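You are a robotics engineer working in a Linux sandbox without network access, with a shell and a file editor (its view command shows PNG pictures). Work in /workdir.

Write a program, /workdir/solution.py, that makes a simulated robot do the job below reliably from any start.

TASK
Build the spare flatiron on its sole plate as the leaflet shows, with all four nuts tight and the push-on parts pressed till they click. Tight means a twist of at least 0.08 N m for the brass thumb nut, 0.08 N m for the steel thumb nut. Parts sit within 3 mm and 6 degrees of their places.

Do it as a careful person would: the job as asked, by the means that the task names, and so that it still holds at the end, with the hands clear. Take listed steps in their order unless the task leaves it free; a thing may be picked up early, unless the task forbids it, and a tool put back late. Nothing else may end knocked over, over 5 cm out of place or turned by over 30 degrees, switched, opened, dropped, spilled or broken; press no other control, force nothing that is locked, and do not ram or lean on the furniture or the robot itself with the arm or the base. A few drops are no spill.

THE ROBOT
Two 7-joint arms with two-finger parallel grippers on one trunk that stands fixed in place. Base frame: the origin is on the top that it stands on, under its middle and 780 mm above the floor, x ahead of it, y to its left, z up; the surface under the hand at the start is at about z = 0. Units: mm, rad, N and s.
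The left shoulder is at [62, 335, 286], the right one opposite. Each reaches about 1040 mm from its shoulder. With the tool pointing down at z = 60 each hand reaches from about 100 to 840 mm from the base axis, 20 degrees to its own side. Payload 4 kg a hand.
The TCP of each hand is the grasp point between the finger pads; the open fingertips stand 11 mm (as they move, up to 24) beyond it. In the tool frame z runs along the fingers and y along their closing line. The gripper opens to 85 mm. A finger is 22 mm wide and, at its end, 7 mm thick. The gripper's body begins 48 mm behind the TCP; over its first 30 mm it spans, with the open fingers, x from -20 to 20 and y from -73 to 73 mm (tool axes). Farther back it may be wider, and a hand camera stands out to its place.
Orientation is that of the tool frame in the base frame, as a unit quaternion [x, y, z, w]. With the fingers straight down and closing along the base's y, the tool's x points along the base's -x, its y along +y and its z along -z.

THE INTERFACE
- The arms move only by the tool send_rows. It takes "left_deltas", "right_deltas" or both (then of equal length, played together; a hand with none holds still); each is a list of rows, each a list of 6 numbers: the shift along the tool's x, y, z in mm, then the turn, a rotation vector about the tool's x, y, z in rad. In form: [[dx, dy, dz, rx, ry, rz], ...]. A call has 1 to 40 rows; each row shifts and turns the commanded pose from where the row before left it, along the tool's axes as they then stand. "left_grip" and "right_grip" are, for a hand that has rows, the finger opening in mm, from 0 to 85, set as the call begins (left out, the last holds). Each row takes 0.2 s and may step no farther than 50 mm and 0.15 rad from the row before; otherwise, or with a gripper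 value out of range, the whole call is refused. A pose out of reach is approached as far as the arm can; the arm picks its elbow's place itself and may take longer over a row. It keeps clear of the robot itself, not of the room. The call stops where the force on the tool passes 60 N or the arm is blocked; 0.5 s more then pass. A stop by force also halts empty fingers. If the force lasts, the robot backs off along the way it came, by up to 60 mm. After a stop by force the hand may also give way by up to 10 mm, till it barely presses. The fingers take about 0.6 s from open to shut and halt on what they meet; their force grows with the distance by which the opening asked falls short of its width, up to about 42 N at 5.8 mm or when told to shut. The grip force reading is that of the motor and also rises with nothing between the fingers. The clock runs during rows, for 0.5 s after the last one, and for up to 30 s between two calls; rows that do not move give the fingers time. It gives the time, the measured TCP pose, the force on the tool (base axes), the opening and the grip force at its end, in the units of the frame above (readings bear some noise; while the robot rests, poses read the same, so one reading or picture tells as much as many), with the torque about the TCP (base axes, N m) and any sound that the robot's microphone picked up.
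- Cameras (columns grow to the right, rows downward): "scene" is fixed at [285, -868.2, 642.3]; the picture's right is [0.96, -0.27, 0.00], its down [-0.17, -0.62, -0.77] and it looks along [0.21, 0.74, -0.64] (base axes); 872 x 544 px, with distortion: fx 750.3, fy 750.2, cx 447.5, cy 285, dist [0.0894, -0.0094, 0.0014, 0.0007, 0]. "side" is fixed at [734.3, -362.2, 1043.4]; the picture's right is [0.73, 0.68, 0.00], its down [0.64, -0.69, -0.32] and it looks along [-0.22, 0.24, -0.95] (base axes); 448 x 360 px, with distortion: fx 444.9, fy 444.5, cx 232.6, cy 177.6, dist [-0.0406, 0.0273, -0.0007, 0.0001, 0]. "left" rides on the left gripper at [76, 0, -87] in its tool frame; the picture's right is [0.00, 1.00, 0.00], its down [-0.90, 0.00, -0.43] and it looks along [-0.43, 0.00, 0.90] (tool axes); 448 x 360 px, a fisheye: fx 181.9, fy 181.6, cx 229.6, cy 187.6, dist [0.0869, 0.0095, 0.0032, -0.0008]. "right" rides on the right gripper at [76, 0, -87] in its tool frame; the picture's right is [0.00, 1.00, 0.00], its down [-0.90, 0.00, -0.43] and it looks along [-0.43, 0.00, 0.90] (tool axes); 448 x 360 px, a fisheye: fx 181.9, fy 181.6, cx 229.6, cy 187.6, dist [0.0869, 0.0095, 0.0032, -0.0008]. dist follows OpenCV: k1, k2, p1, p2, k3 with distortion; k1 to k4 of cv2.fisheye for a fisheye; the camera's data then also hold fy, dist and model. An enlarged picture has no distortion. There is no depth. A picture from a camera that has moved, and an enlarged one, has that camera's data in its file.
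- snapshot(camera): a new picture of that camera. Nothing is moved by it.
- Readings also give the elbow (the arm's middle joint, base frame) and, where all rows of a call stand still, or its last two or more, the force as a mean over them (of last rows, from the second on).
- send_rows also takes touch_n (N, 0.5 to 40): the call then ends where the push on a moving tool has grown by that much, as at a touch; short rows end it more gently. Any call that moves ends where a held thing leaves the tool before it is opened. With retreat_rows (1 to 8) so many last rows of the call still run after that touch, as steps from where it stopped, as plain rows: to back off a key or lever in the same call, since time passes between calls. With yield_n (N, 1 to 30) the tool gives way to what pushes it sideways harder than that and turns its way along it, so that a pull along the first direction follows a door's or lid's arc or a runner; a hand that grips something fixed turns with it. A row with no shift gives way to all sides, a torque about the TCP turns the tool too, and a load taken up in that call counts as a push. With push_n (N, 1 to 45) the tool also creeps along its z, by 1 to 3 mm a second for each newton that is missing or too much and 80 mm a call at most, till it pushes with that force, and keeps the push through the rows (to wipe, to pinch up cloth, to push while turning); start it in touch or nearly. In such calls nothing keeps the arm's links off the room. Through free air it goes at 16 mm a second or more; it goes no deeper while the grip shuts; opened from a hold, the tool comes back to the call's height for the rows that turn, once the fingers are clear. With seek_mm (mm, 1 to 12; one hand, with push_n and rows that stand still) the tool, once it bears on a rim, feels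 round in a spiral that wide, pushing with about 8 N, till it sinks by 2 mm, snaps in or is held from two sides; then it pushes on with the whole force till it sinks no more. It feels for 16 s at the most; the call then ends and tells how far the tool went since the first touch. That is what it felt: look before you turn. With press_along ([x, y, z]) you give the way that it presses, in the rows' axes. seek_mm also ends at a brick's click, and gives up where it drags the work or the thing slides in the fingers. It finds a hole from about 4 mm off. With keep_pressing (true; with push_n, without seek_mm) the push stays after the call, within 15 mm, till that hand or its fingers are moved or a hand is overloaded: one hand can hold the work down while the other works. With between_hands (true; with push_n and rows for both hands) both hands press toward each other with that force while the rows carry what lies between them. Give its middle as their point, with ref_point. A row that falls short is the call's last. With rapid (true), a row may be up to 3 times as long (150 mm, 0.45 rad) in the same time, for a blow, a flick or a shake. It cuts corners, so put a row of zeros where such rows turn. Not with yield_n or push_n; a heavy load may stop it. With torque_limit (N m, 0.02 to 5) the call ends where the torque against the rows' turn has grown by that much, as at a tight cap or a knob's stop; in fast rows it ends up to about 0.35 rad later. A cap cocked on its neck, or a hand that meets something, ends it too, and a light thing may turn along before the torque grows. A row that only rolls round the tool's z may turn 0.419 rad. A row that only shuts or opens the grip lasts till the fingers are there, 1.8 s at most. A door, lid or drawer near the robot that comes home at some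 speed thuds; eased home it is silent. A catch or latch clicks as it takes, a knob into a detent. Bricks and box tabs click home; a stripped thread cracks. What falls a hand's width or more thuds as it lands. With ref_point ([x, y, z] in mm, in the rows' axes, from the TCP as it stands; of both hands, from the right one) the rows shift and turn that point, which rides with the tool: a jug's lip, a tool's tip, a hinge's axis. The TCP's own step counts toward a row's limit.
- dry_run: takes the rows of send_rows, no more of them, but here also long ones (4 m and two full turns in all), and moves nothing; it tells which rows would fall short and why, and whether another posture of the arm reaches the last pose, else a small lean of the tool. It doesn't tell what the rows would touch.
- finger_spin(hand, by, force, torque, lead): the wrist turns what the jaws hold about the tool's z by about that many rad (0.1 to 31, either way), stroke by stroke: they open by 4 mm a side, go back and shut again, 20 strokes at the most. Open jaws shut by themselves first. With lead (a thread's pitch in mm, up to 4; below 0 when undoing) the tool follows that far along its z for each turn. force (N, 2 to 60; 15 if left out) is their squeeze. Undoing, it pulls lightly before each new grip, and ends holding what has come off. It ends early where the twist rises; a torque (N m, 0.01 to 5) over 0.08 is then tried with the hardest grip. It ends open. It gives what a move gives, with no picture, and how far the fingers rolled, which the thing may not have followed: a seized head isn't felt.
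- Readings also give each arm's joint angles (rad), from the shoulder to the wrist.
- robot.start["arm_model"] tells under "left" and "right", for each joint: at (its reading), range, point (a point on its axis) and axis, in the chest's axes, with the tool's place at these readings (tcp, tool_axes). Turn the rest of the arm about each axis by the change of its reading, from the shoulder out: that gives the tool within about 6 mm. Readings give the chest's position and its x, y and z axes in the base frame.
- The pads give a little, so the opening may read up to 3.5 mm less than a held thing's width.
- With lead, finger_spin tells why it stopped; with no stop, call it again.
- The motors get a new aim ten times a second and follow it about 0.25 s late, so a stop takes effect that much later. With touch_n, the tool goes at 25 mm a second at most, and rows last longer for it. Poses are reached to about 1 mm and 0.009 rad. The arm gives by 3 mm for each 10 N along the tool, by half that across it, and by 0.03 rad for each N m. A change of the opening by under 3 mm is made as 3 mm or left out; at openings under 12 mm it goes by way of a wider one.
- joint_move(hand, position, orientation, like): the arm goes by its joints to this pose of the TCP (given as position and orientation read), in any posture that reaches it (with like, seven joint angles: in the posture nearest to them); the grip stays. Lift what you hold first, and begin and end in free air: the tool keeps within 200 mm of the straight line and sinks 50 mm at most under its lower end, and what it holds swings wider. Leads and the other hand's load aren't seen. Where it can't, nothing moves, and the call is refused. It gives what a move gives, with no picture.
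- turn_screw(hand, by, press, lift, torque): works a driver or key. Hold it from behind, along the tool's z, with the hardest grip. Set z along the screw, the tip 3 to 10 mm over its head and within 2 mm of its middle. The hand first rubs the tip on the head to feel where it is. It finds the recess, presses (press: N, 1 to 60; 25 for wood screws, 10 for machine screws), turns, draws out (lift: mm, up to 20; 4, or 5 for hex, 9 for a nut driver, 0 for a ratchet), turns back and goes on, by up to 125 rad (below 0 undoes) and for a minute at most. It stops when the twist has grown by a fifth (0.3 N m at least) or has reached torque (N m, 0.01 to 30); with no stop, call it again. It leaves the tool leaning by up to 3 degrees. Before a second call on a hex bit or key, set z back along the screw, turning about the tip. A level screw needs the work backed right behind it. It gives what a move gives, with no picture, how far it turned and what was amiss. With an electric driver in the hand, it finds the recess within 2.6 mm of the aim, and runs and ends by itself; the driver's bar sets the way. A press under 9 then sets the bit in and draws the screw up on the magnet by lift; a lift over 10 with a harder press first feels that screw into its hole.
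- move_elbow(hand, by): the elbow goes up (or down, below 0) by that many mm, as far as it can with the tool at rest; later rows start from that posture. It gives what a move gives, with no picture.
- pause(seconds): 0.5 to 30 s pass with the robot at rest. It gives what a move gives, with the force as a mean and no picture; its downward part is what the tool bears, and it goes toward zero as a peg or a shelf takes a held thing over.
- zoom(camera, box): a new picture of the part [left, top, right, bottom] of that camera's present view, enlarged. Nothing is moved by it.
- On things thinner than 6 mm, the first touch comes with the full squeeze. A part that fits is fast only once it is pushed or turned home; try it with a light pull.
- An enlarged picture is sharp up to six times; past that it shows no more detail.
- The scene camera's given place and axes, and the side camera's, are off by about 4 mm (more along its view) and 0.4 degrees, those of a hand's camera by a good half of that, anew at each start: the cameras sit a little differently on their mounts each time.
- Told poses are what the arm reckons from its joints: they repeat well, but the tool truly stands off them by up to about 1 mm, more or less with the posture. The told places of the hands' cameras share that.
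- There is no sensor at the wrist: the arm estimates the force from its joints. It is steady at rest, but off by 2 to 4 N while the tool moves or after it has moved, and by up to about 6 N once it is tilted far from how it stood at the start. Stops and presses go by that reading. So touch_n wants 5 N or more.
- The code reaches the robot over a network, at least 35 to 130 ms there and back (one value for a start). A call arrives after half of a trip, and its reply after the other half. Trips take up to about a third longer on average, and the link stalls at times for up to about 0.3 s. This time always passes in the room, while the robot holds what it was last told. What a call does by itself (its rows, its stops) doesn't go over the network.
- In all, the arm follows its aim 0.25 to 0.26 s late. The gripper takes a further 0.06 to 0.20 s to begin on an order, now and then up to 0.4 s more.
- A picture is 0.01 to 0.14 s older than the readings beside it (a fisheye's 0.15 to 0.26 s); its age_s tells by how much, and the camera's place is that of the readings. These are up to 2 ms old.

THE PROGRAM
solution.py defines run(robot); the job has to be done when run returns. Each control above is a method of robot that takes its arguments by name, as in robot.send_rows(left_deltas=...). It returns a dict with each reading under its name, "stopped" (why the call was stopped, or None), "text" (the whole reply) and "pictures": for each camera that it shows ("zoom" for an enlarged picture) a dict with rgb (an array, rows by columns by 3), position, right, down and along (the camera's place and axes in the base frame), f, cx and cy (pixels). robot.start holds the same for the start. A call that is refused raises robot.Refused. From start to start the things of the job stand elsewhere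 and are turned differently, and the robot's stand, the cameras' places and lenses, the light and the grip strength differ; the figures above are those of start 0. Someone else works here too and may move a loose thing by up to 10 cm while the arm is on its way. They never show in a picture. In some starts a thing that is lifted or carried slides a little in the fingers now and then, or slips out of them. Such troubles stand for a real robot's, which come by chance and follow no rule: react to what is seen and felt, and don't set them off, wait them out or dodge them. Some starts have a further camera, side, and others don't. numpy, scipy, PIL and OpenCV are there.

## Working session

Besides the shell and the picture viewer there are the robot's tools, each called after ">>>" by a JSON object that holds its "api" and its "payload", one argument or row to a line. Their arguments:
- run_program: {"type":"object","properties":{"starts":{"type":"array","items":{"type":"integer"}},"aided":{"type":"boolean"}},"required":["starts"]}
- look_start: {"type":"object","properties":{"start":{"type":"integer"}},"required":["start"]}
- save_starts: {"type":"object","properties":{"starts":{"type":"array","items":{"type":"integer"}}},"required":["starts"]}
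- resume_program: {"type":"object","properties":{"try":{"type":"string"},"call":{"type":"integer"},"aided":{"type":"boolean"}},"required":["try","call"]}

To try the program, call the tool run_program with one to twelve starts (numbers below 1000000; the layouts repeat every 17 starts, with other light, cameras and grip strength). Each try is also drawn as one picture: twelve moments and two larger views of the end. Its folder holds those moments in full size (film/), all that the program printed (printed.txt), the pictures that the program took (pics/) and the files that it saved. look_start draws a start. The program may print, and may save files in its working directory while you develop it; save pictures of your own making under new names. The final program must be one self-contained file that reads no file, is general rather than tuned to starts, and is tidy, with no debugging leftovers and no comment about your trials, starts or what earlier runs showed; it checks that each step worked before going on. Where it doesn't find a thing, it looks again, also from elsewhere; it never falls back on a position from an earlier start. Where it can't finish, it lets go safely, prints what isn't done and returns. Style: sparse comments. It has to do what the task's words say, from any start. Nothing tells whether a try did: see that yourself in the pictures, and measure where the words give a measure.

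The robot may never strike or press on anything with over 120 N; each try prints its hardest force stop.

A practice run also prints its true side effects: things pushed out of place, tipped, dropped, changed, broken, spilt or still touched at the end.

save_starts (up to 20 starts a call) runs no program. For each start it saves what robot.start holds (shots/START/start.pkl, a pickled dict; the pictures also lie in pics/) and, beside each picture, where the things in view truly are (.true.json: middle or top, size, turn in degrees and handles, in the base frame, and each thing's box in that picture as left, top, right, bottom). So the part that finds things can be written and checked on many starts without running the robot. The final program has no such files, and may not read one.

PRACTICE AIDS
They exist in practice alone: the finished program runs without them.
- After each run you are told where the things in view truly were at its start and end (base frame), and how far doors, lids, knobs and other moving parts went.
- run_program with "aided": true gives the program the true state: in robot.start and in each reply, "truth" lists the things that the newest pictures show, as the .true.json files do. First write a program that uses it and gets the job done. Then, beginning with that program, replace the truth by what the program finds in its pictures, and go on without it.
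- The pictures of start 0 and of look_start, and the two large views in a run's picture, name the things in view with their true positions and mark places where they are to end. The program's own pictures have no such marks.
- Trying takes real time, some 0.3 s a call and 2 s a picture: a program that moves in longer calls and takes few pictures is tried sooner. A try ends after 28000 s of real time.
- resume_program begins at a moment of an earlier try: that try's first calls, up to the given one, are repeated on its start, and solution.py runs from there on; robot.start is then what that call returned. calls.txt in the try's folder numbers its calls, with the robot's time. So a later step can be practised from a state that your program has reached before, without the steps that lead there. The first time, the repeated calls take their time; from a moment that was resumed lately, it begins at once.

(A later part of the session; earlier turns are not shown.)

View /workdir/pics/scenes0.png

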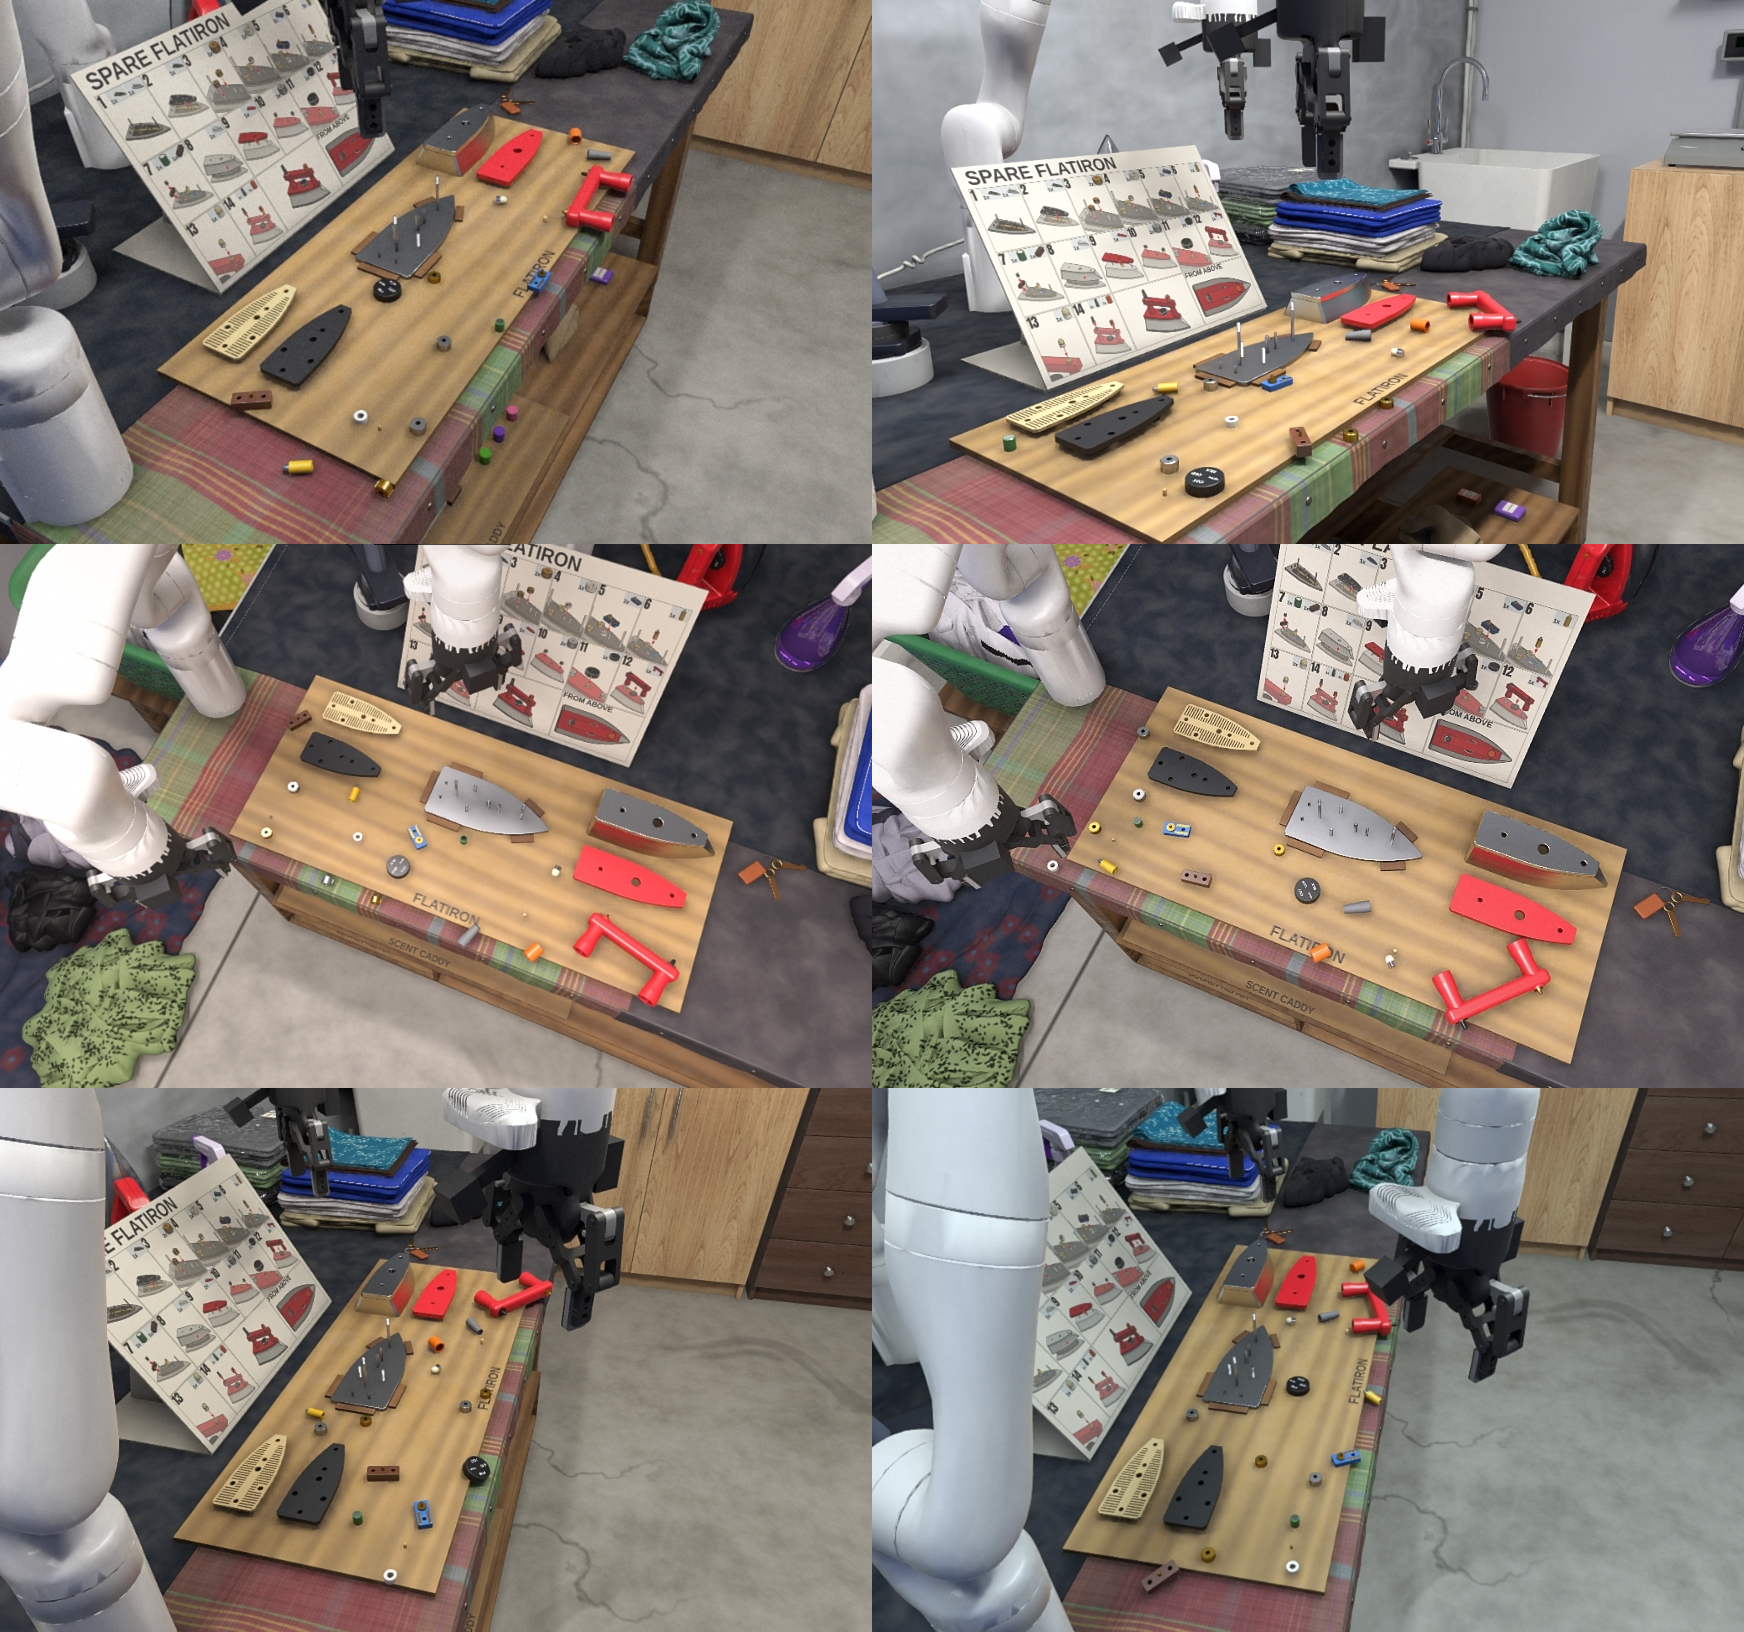

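View /workdir/pics/scenes1.png

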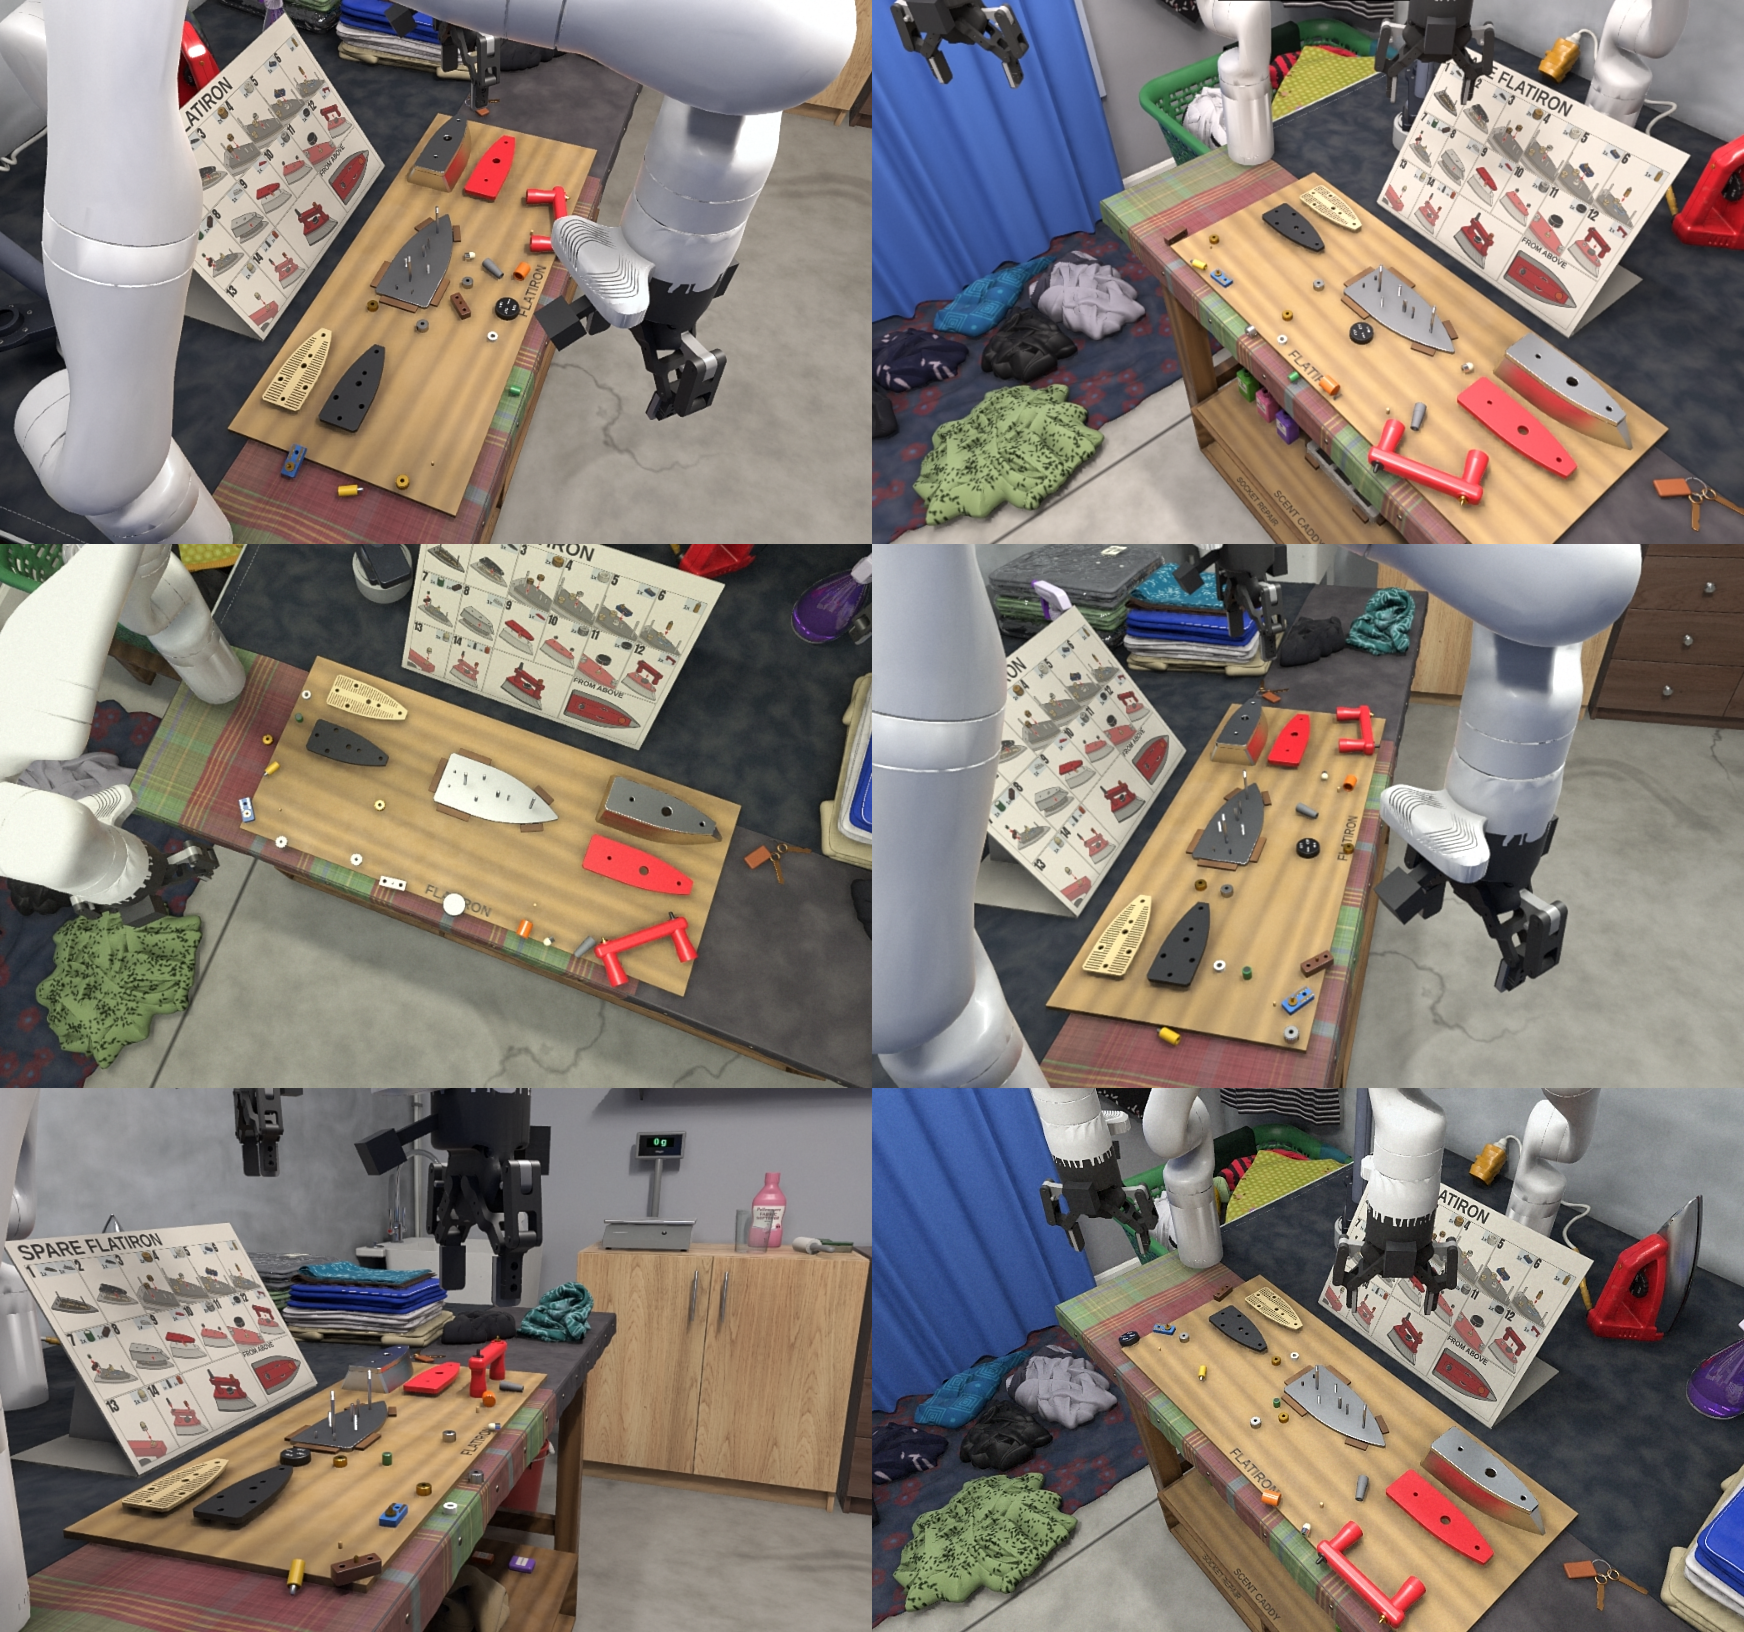

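View /workdir/pics/scenes2.png

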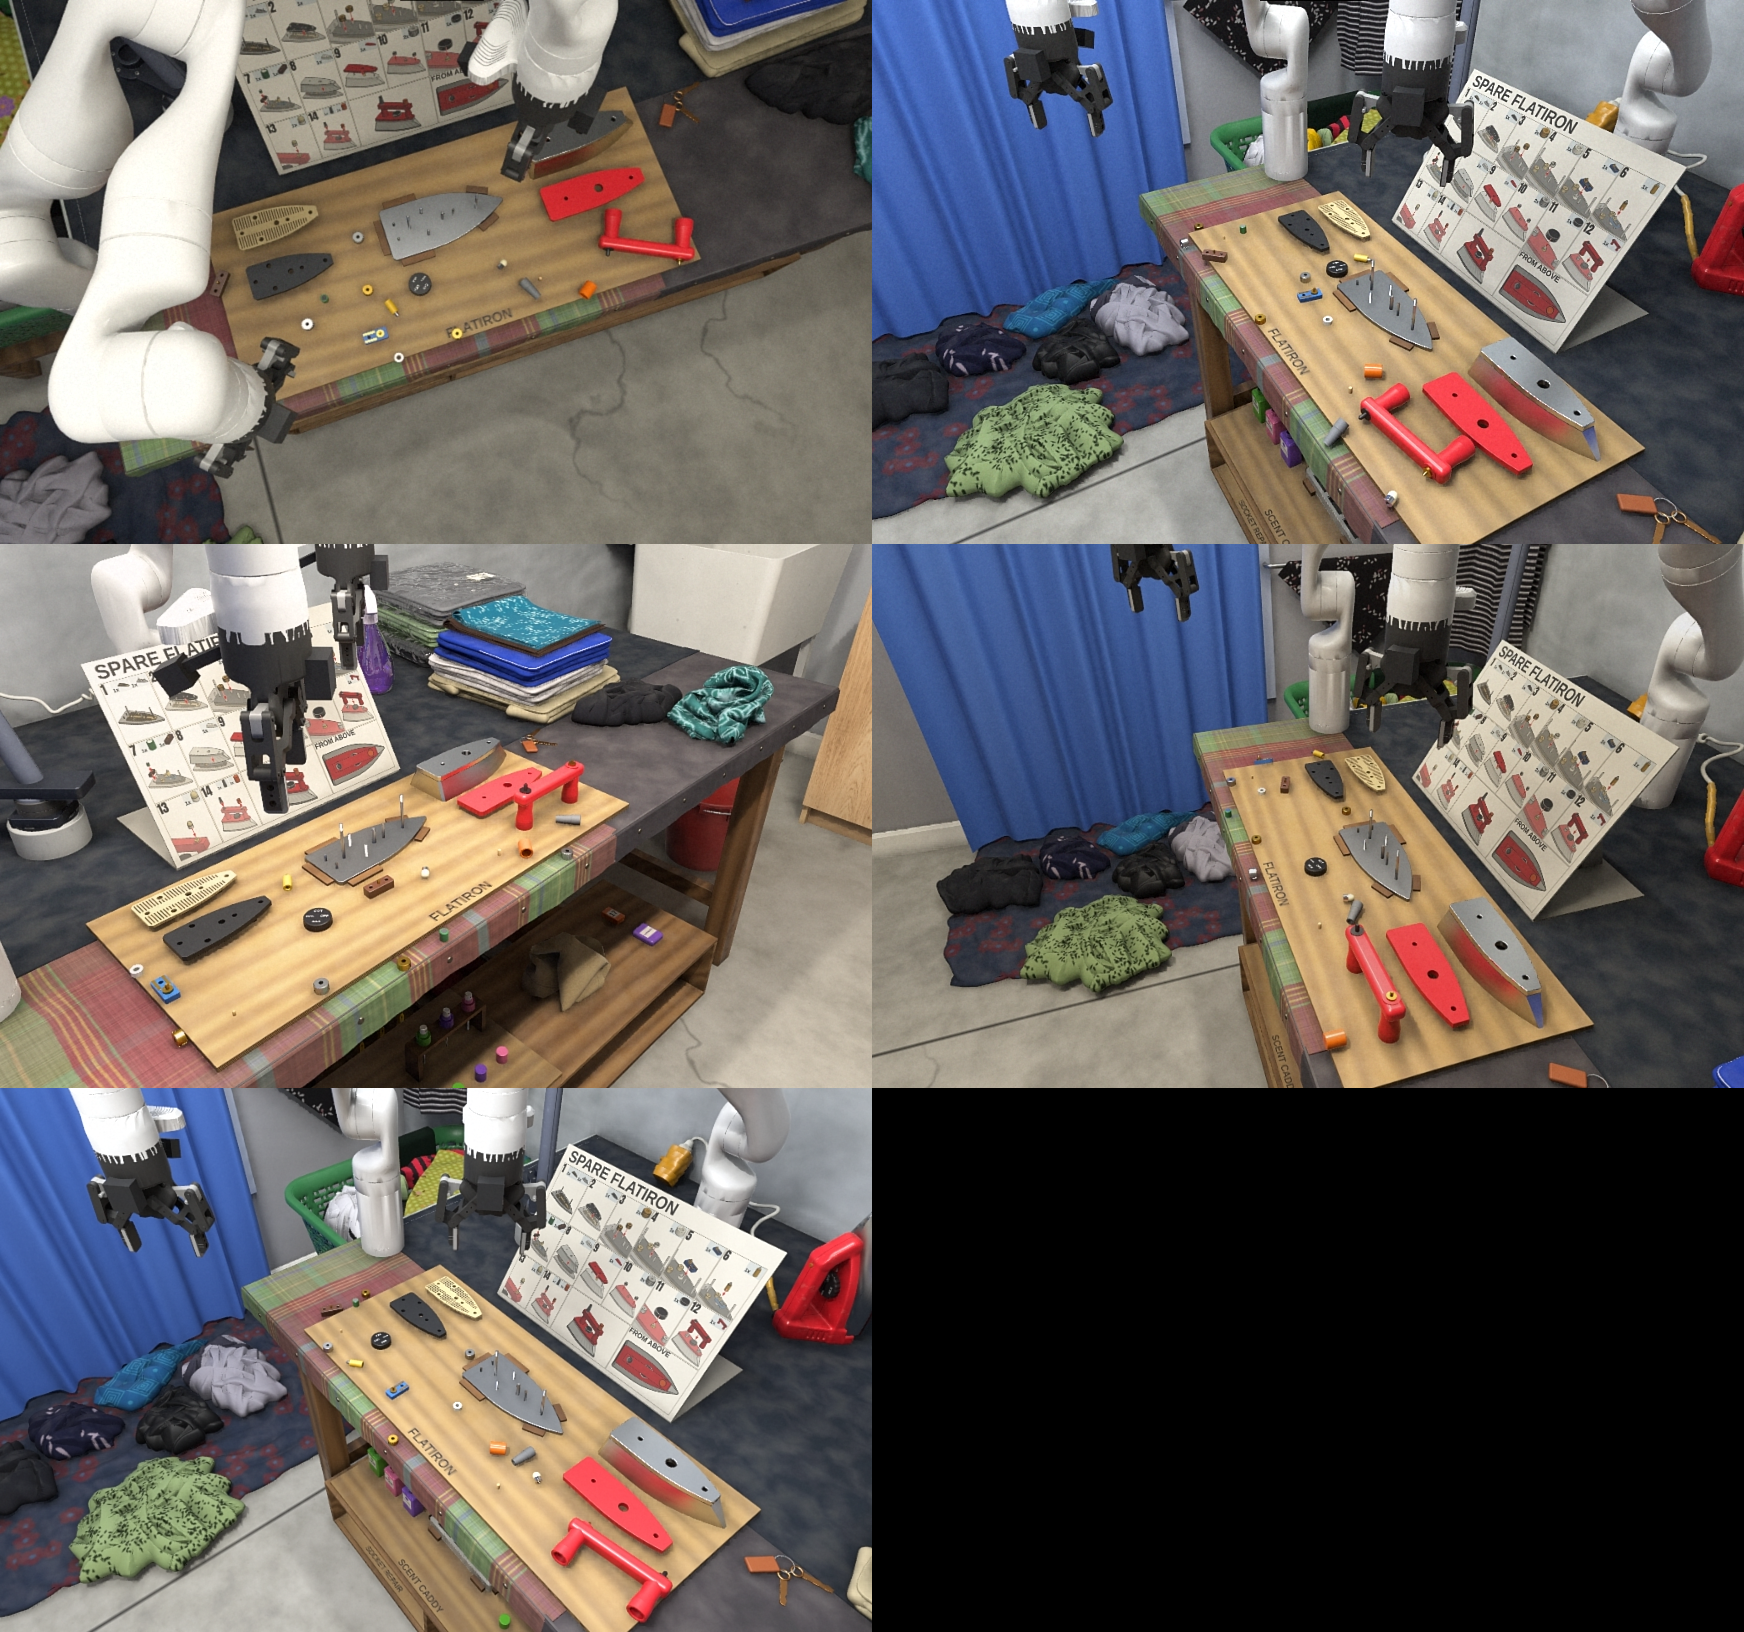

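```bash
cd /workdir; cat > solution.py <<'EOF'
import numpy as np, pickle
from PIL import Image
def run(robot):
    s = robot.start
    print(s['arm_model'])
    print([m for m in dir(robot) if not m.startswith('_')])
    r=robot.send_rows(left_deltas=[[0,0,-30,0,0,0]]*5)
    print(r['text']); print(r.keys()); print(r['pictures'].keys())
    for y in range(50,330,70):
        for x in range(490,790,100):
            r=robot.zoom(camera='scene',box=[x,y,x+130,y+81])
EOF
python3 - <<'EOF'
import pickle,json,glob
for i in range(17):
    s=pickle.load(open(f'/workdir/shots/{i}/start.pkl','rb'))
    th={}
    for f in sorted(glob.glob(f'/workdir/shots/{i}/pics/*.true.json')):
        for t in json.load(open(f))['things']:
            th[(t['name'],tuple(t['centre']))]=t
    print(i,list(s['pictures']),s['pictures']['scene']['position'],s['left_position'],s['right_position'],len(th))
    print('   ','; '.join(f"{k[0].split()[0][:3]}{k[0].split()[-1][:5]} {int(t['centre'][0])},{int(t['centre'][1])},{int(t['centre'][2])} y{int(t['yaw'])} t{t['tilt']}" for k,t in th.items()))
EOF
```

```text
0 ['scene', 'right', 'left', 'side'] [ 285.  -868.2  642.3] [451.6, 86.5, 323.5] [375.0, -265.7, 344.3] 16
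    beieleme 244,-152,18 y45 t0; blaplate 304,-212,20 y45 t0; whispace 337,-335,13 y78 t0; blutherm 603,-173,18 y-135 t0; broblock 228,-281,19 y79 t0; shicover 618,200,29 y45 t0; reddeck 677,125,21 y45 t0; branut 342,-425,7 y-43 t90; branut 473,-131,14 y-100 t0; yelspind 264,-375,6 y78 t90; grefuse 525,-243,16 y-163 t0; stenut 392,-366,15 y103 t0; stenut 452,-254,15 y120 t0; blaknob 408,-141,15 y-61 t0; redhandl 749,-26,22 y-129 t91; smabulb 616,16,15 y-102 t90
1 ['scene', 'right', 'left', 'side'] [ 399.2 -973.7  372.9] [448.6, 101.2, 305.5] [505.7, -309.4, 305.3] 16
    beieleme 244,-152,18 y45 t0; blaplate 304,-212,20 y45 t0; whispace 420,-222,13 y174 t0; blutherm 480,-124,18 y35 t0; broblock 487,-285,19 y-176 t0; shicover 618,200,29 y45 t0; reddeck 677,125,21 y45 t0; branut 545,-260,5 y30 t0; branut 603,-186,5 y26 t0; yelspind 345,-121,15 y179 t90; grefuse 196,-235,16 y-163 t0; stenut 356,-308,15 y129 t0; stenut 400,-118,15 y7 t0; blaknob 390,-347,15 y145 t0; redhandl 827,90,22 y88 t91; smabulb 651,-51,15 y149 t90
2 ['scene', 'right', 'left', 'side'] [ 806.6 -208.8 1051.5] [375.9, -9.3, 277.6] [469.7, -415.6, 248.2] 16
    beieleme 209,-116,18 y45 t0; blaplate 269,-176,20 y45 t0; whispace 407,-202,13 y-34 t0; blutherm 444,-114,18 y-177 t0; broblock 170,-220,19 y-168 t0; shicover 582,236,29 y45 t0; reddeck 641,161,21 y45 t0; branut 344,-332,14 y139 t0; branut 513,-213,7 y57 t90; yelspind 333,-179,15 y-131 t90; grefuse 478,-48,16 y106 t0; stenut 285,-268,15 y113 t0; stenut 454,-271,8 y51 t90; blaknob 479,-161,15 y-60 t0; redhandl 740,100,22 y-151 t91; smabulb 582,65,15 y-145 t90
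3 ['scene', 'right', 'left', 'side'] [ 864.9 -238.6 1029.2] [458.0, 40.5, 256.4] [457.8, -428.4, 249.8] 16
    beieleme 244,-152,18 y45 t0; blaplate 304,-212,20 y45 t0; whispace 356,-445,4 y-162 t0; blutherm 374,-264,18 y59 t0; broblock 457,-262,19 y-37 t0; shicover 618,200,29 y45 t0; reddeck 677,125,21 y45 t0; branut 326,-373,14 y-119 t0; branut 462,-138,14 y73 t0; yelspind 389,-373,15 y-146 t90; grefuse 342,-313,16 y63 t0; stenut 301,-298,15 y33 t0; stenut 200,-260,15 y-142 t0; blaknob 535,-124,15 y-178 t0; redhandl 752,51,22 y90 t91; smabulb 672,-58,15 y-178 t90
4 ['scene', 'right', 'left', 'side'] [ 147.8 -799.   633.9] [447.9, 102.1, 287.1] [461.9, -423.9, 354.5] 16
    beieleme 244,-152,18 y45 t0; blaplate 304,-212,20 y45 t0; whispace 320,-383,13 y-15 t0; blutherm 393,-324,18 y-110 t0; broblock 381,-240,19 y-120 t0; shicover 618,200,29 y45 t0; reddeck 677,125,21 y45 t0; branut 406,-132,14 y-97 t0; branut 588,-167,14 y-122 t0; yelspind 349,-78,15 y127 t90; grefuse 322,-291,16 y-43 t0; stenut 545,-179,15 y-107 t0; stenut 344,-116,15 y-39 t0; blaknob 490,-294,13 y8 t27; redhandl 790,40,22 y8 t91; smabulb 553,-76,15 y-152 t90
5 ['scene', 'right', 'left', 'side'] [ 111.9 -759.4  692.3] [542.1, 37.7, 281.4] [494.4, -419.6, 305.1] 16
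    beieleme 244,-152,18 y45 t0; blaplate 304,-212,20 y45 t0; whispace 339,-380,13 y-122 t0; blutherm 491,-277,18 y-16 t0; broblock 207,-303,14 y93 t15; shicover 618,200,29 y45 t0; reddeck 677,125,21 y45 t0; branut 265,-309,14 y-26 t0; branut 391,-217,14 y32 t0; yelspind 600,-194,9 y-2 t77; grefuse 375,-327,16 y-78 t0; stenut 353,-84,15 y75 t0; stenut 434,-286,15 y38 t0; blaknob 515,-117,15 y-65 t0; redhandl 730,-15,22 y63 t91; smabulb 597,33,15 y155 t90
6 ['scene', 'right', 'left', 'side'] [ 227.6 -701.1  800.5] [542.9, -20.1, 314.9] [490.9, -471.9, 322.9] 16
    beieleme 244,-152,18 y45 t0; blaplate 304,-212,20 y45 t0; whispace 508,-210,13 y30 t0; blutherm 194,-279,15 y46 t20; broblock 489,-141,19 y1 t0; shicover 618,200,29 y45 t0; reddeck 677,125,21 y45 t0; branut 368,-86,14 y-148 t0; branut 310,-362,14 y86 t0; yelspind 249,-342,6 y-18 t90; grefuse 501,-299,6 y47 t90; stenut 518,-103,15 y-94 t0; stenut 422,-152,15 y151 t0; blaknob 551,-173,15 y-129 t0; redhandl 701,-40,22 y65 t91; smabulb 545,-53,15 y-24 t90
7 ['scene', 'right', 'left', 'side'] [1222.   -88.   840.6] [375.8, -19.1, 335.0] [405.0, -609.2, 346.4] 16
    beieleme 244,-152,18 y45 t0; blaplate 304,-212,20 y45 t0; whispace 549,-207,13 y-90 t0; blutherm 427,-321,18 y51 t0; broblock 325,-423,8 y53 t90; shicover 618,200,29 y45 t0; reddeck 677,125,21 y45 t0; branut 500,-204,14 y-82 t0; branut 337,-351,14 y114 t0; yelspind 400,-366,15 y-95 t90; grefuse 610,-183,6 y45 t90; stenut 432,-162,15 y-84 t0; stenut 531,-258,8 y-134 t90; blaknob 527,-89,15 y-162 t0; redhandl 743,5,22 y71 t91; smabulb 578,67,15 y144 t90
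8 ['scene', 'right', 'left', 'side'] [ 692.4 -190.9 1160.9] [493.0, 526.8, 269.3] [443.9, -442.9, 292.1] 16
    beieleme 209,-116,18 y45 t0; blaplate 269,-176,20 y45 t0; whispace 153,-206,13 y-116 t0; blutherm 298,-366,18 y171 t0; broblock 504,-200,19 y-38 t0; shicover 582,236,29 y45 t0; reddeck 641,161,21 y45 t0; branut 197,-293,5 y7 t0; branut 378,-169,14 y-38 t0; yelspind 251,-307,15 y-161 t90; grefuse 187,-232,16 y103 t0; stenut 445,-238,15 y62 t0; stenut 371,-335,15 y80 t0; blaknob 574,-126,15 y-135 t0; redhandl 753,112,22 y-95 t91; smabulb 685,-15,15 y-172 t90
9 ['scene', 'right', 'left', 'side'] [ 151.4 -762.4  677.8] [543.2, 3.4, 292.2] [447.9, -538.3, 252.8] 16
    beieleme 244,-152,18 y45 t0; blaplate 304,-212,20 y45 t0; whispace 323,-268,13 y23 t0; blutherm 379,-366,18 y7 t0; broblock 427,-335,19 y-91 t0; shicover 618,200,29 y45 t0; reddeck 677,125,21 y45 t0; branut 366,-124,14 y-180 t0; branut 588,-179,14 y-153 t0; yelspind 232,-316,6 y117 t90; grefuse 346,-298,16 y-35 t0; stenut 391,-156,15 y173 t0; stenut 348,-402,15 y100 t0; blaknob 536,-144,15 y59 t0; redhandl 794,81,22 y58 t91; smabulb 662,-2,15 y-124 t90
10 ['scene', 'right', 'left', 'side'] [ 171.  -965.4  345.4] [376.8, -7.8, 351.3] [448.9, -438.0, 260.9] 16
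    beieleme 244,-152,18 y45 t0; blaplate 304,-212,20 y45 t0; whispace 487,-312,4 y171 t0; blutherm 420,-319,18 y48 t0; broblock 351,-407,19 y-85 t0; shicover 618,200,29 y45 t0; reddeck 677,125,21 y45 t0; branut 473,-275,14 y52 t0; branut 416,-158,14 y-134 t0; yelspind 302,-388,9 y-122 t121; grefuse 468,-178,16 y-116 t0; stenut 571,-136,15 y135 t0; stenut 550,-251,6 y20 t0; blaknob 372,-123,15 y-58 t0; redhandl 742,71,47 y45 t0; smabulb 642,-130,15 y-172 t90
11 ['scene', 'right', 'left', 'side'] [1159.3  -25.4  841.2] [542.1, 35.0, 304.6] [404.9, -363.2, 279.7] 16
    beieleme 244,-152,18 y45 t0; blaplate 304,-212,20 y45 t0; whispace 361,-109,13 y-14 t0; blutherm 303,-356,18 y-101 t0; broblock 196,-262,19 y-121 t0; shicover 618,200,29 y45 t0; reddeck 677,125,21 y45 t0; branut 374,-141,14 y51 t0; branut 502,-116,14 y-85 t0; yelspind 412,-266,15 y2 t90; grefuse 472,-130,16 y-54 t0; stenut 325,-314,15 y72 t0; stenut 515,-161,15 y-35 t0; blaknob 330,-414,12 y86 t20; redhandl 767,20,22 y47 t91; smabulb 702,-66,15 y161 t90
12 ['scene', 'right', 'left', 'side'] [ 602.7 -311.4 1064.2] [541.4, 44.7, 341.3] [405.9, -361.0, 293.8] 16
    beieleme 209,-116,18 y45 t0; blaplate 269,-176,20 y45 t0; whispace 482,-222,13 y17 t0; blutherm 434,-208,18 y-136 t0; broblock 179,-243,19 y-171 t0; shicover 582,236,29 y45 t0; reddeck 641,160,21 y45 t0; branut 390,-149,14 y-19 t0; branut 547,-149,14 y131 t0; yelspind 438,-158,15 y-28 t90; grefuse 336,-192,16 y-138 t0; stenut 336,-80,15 y-23 t0; stenut 332,-239,15 y-171 t0; blaknob 459,-104,15 y-98 t0; redhandl 749,122,22 y18 t91; smabulb 562,-16,15 y77 t90
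13 ['scene', 'right', 'left', 'side'] [1302.7   87.8  690.6] [543.4, -11.2, 290.4] [480.8, -525.8, 260.7] 16
    beieleme 244,-152,18 y45 t0; blaplate 304,-212,20 y45 t0; whispace 529,-113,13 y-93 t0; blutherm 476,-157,18 y-55 t0; broblock 417,-345,19 y-178 t0; shicover 618,200,29 y45 t0; reddeck 677,125,21 y45 t0; branut 324,-416,5 y-133 t0; branut 554,-214,14 y7 t0; yelspind 355,-97,15 y177 t90; grefuse 324,-328,16 y156 t0; stenut 434,-177,15 y-60 t0; stenut 385,-417,8 y-133 t90; blaknob 397,-132,15 y-59 t0; redhandl 718,47,22 y54 t91; smabulb 815,39,15 y62 t87
14 ['scene', 'right', 'left', 'side'] [ 593.8 -941.1  641.6] [456.3, 61.1, 280.0] [437.6, -322.3, 294.2] 16
    beieleme 244,-152,18 y45 t0; blaplate 304,-212,20 y45 t0; whispace 225,-289,13 y-121 t0; blutherm 267,-318,18 y133 t0; broblock 494,-132,19 y-48 t0; shicover 618,200,29 y45 t0; reddeck 677,125,21 y45 t0; branut 302,-383,7 y132 t90; branut 535,-270,5 y108 t0; yelspind 367,-118,15 y-168 t90; grefuse 583,-220,7 y-22 t0; stenut 444,-317,15 y39 t0; stenut 760,-39,6 y111 t0; blaknob 421,-199,15 y2 t0; redhandl 742,71,47 y45 t0; smabulb 555,-99,15 y4 t88
15 ['scene', 'right', 'left', 'side'] [1242.7  254.5  663.3] [542.8, 21.2, 289.3] [432.5, -453.8, 343.2] 16
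    beieleme 244,-152,18 y45 t0; blaplate 304,-212,20 y45 t0; whispace 392,-308,13 y112 t0; blutherm 285,-370,14 y124 t29; broblock 354,-279,19 y114 t0; shicover 618,200,29 y45 t0; reddeck 677,125,21 y45 t0; branut 528,-236,14 y-91 t0; branut 378,-136,14 y-92 t0; yelspind 217,-280,15 y-11 t90; grefuse 475,-330,7 y77 t0; stenut 600,-198,8 y-144 t90; stenut 392,-378,15 y32 t0; blaknob 547,-112,15 y63 t0; redhandl 742,71,47 y45 t0; smabulb 590,-33,15 y26 t90
16 ['scene', 'right', 'left', 'side'] [1212.8  -55.3  825.2] [451.6, -86.5, 295.0] [501.5, -528.8, 288.6] 16
    beieleme 244,-152,18 y45 t0; blaplate 304,-212,20 y45 t0; whispace 513,-122,13 y-89 t0; blutherm 488,-226,18 y138 t0; broblock 292,-387,10 y23 t0; shicover 618,200,29 y45 t0; reddeck 677,125,21 y45 t0; branut 588,-216,5 y-18 t0; branut 234,-333,5 y68 t0; yelspind 436,-311,15 y-95 t90; grefuse 276,-342,16 y-9 t0; stenut 391,-113,15 y-56 t0; stenut 402,-366,15 y4 t0; blaknob 374,-275,15 y-50 t0; redhandl 771,109,22 y-124 t91; smabulb 640,11,15 y-160 t90
```

>>> {"api": "run_program", "payload": {
  "starts": [16]
}}

```text
start 16: the program ran to its end; ended at 3 s after 13 calls; force stops 0; side effects: none; picture: runs/003_start16/film.png
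truly, at the start (base frame, mm): beige heating element middle [244.0, -152.0, 18.0], turned 45.0 degrees; black pressure plate middle [304.0, -212.0, 20.0], turned 45.0 degrees; white ceramic spacer middle [513.0, -122.0, 13.0], turned -89.0 degrees; blue thermostat middle [488.0, -226.0, 18.0], turned 138.0 degrees; brown terminal block middle [292.0, -387.0, 10.0], turned 23.0 degrees; shiny iron cover middle [618.0, 200.0, 29.0], turned 45.0 degrees; red iron deck middle [677.0, 125.0, 21.0], turned 45.0 degrees; brass thumb nut middle [588.0, -216.0, 5.0], turned -18.0 degrees; brass thumb nut middle [234.0, -333.0, 5.0], turned 68.0 degrees; yellow spindle middle [436.0, -311.0, 15.0], turned -95.0 degrees; green thermal fuse middle [276.0, -342.0, 16.0], turned -9.0 degrees; steel thumb nut middle [391.0, -113.0, 15.0], turned -56.0 degrees; steel thumb nut middle [402.0, -366.0, 15.0], turned 4.0 degrees; black temperature knob middle [374.0, -275.0, 15.0], turned -50.0 degrees; red iron handle middle [771.0, 109.0, 22.0], turned -124.0 degrees; small pilot bulb middle [640.0, 11.0, 15.0], turned -160.0 degrees
truly, at the end (base frame, mm): beige heating element middle [244.0, -152.0, 18.0], turned 45.0 degrees; black pressure plate middle [304.0, -212.0, 20.0], turned 45.0 degrees; white ceramic spacer middle [513.0, -122.0, 13.0], turned -89.0 degrees; blue thermostat middle [488.0, -226.0, 18.0], turned 138.0 degrees; brown terminal block middle [292.0, -387.0, 10.0], turned 23.0 degrees; shiny iron cover middle [618.0, 200.0, 29.0], turned 45.0 degrees; red iron deck middle [677.0, 125.0, 21.0], turned 45.0 degrees; brass thumb nut middle [588.0, -216.0, 5.0], turned -18.0 degrees; brass thumb nut middle [234.0, -333.0, 5.0], turned 68.0 degrees; yellow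 spindle middle [436.0, -311.0, 15.0], turned -95.0 degrees; green thermal fuse middle [276.0, -342.0, 16.0], turned -9.0 degrees; steel thumb nut middle [391.0, -113.0, 15.0], turned -56.0 degrees; steel thumb nut middle [402.0, -366.0, 15.0], turned 4.0 degrees; black temperature knob middle [374.0, -275.0, 15.0], turned -50.0 degrees; red iron handle middle [771.0, 109.0, 22.0], turned -124.0 degrees; small pilot bulb middle [640.0, 11.0, 15.0], turned -160.0 degrees
9, 0.0282], [0.6984, -0.7143, -0.044], [0.715, 0.6991, 0.0001], [0.0, 0.0002, -1.0]], 'slides': [False, False, False, False, False, False, False], 'tcp': [451.7, -86.4, 9.3], 'tool_axes': [[-1.0, -0.0001, 0.0], [-0.0001, 1.0, 0.0002], [0.0, 0.0002, -1.0]]}, 'right': {'at': [0.05044, 0.503, 0.78645, 1.37759, -0.35308, 1.40412, -2.41082], 'range': [[-3.05433, 3.05433], [-2.19911, 2.19911], [-3.05433, 3.05433], [0.03491, 2.53073], [-3.05433, 3.05433], [-2.04204, 2.04204], [-3.05433, 3.05433]], 'point': [[60.0, -330.0, -128.3], [60.3, -335.4, 0.0], [161.9, -336.6, 184.4], [266.9, -326.8, 366.5], [423.6, -459.4, 329.8], [501.4, -529.0, 312.2], [501.5, -528.9, 144.7]], 'axis': [[0.0, 0.0, 1.0], [-0.0504, 0.9987, 0.0], [-0.4814, -0.0243, -0.8762], [0.5839, 0.7367, -0.3412], [-0.734, 0.6586, 0.1659], [0.6678, 0.7443, -0.0001], [0.0001, 0.0001, 1.0]], 'slides': [False, False, False, False, False, False, False], 'tcp': [501.5, -528.9, 2.7], 'tool_axes': [[-1.0, 0.0005, 0.0001], [0.0005, 1.0, -0.0001], [-0.0001, -0.0001, -1.0]]}}
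['Refused', 'start']
time_s: 1.6
left_position: [451.3, -85.5, 427.4]
left_orientation: [0.0, 1.0, -0.002, 0.002]
left_contact_force: [-0.3, 2.1, 1.3]
left_wrist_torque: [-0.33, -0.05, 0.02]
left_width: 85.3
left_finger_force: 0.1
left_joint angles: [0.819, 0.763, 0.033, 0.321, -0.024, 2.053, 2.335]
left_elbow: [263.0, 121.0, 589.9]
left hand out of reach, approached as far as the arm can: row 5 (row 5: joint 6 at its end (1 is at the shoulder); short by 19.0 mm and 0.0 rad)
right_position: [501.5, -528.8, 288.6]
right_orientation: [0.0, 1.0, 0.0, 0.0]
right_contact_force: [0.1, 0.0, 0.0]
right_wrist_torque: [-0.01, 0.01, 0.0]
right_width: 85.3
right_finger_force: 0.0
right_joint angles: [0.051, 0.503, 0.787, 1.379, -0.353, 1.403, -2.41]
right_elbow: [266.9, -327.1, 652.0]
left joints allow a turn about the tool's z of: [0.698, -5.411]
chest position: [-0.1, -0.0, 285.7]
chest axes: [[1.0, 0.0, 0.0], [0.0, 1.0, 0.0], [0.0, 0.0, 1.0]]
dict_keys(['stopped', 'text', 'time_s', 'left_position', 'left_orientation', 'left_contact_force', 'left_wrist_torque', 'left_width', 'left_finger_force', 'left_joint angles', 'left_elbow', 'left hand out of reach, approached as far as the arm can', 'right_position', 'right_orientation', 'right_contact_force', 'right_wrist_torque', 'right_width', 'right_finger_force', 'right_joint angles', 'right_elbow', "left joints allow a turn about the tool's z of", 'chest position', 'chest axes', 'pictures'])
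dict_keys([])
```

```bash
cd /workdir; cat > /tmp/rect.py <<'EOF'
import json,glob,numpy as np,cv2
d='runs/003_start16/pics/'
sc=json.load(open(d+'000_scene.json'))
P=np.array(sc['position']);R=np.array([sc['right'],sc['down'],sc['along']])
K=np.array([[sc['f'],0,sc['cx']],[0,sc['fy'],sc['cy']],[0,0,1]])
c=np.array([[568,55],[787,163],[670,333],[498,225]],float)
u=cv2.undistortPoints(c[:,None],K,np.array(sc['dist']))[:,0]
W,H=2400,1800
dst=np.array([[0,0],[W,0],[W,H],[0,H]],float)
Hm=cv2.getPerspectiveTransform(dst.astype('f4'),u.astype('f4'))
out=np.zeros((H,W,3),np.uint8)
for f in sorted(glob.glob(d+'*_zoom.json')):
    z=json.load(open(f)); im=cv2.imread(f[:-4]+'png')
    Kz=np.array([[z['f'],0,z['cx']],[0,z['f'],z['cy']],[0,0,1]])
    M=Kz@Hm
    w=cv2.warpPerspective(im,M,(W,H),flags=cv2.WARP_INVERSE_MAP|cv2.INTER_CUBIC)
    m=cv2.warpPerspective(np.pad(np.ones((im.shape[0]-6,im.shape[1]-6),np.uint8),3),M,(W,H),flags=cv2.WARP_INVERSE_MAP|cv2.INTER_NEAREST)
    out[m>0]=w[m>0]
cv2.imwrite('pics/leaflet.png',out)
cv2.imwrite('pics/leaflet_a.png',out[150:1250,:1250])
cv2.imwrite('pics/leaflet_b.png',out[150:1250,1150:])
cv2.imwrite('pics/leaflet_c.png',out[1150:,:])
EOF
python3 /tmp/rect.py
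```

```text
(no output)
```

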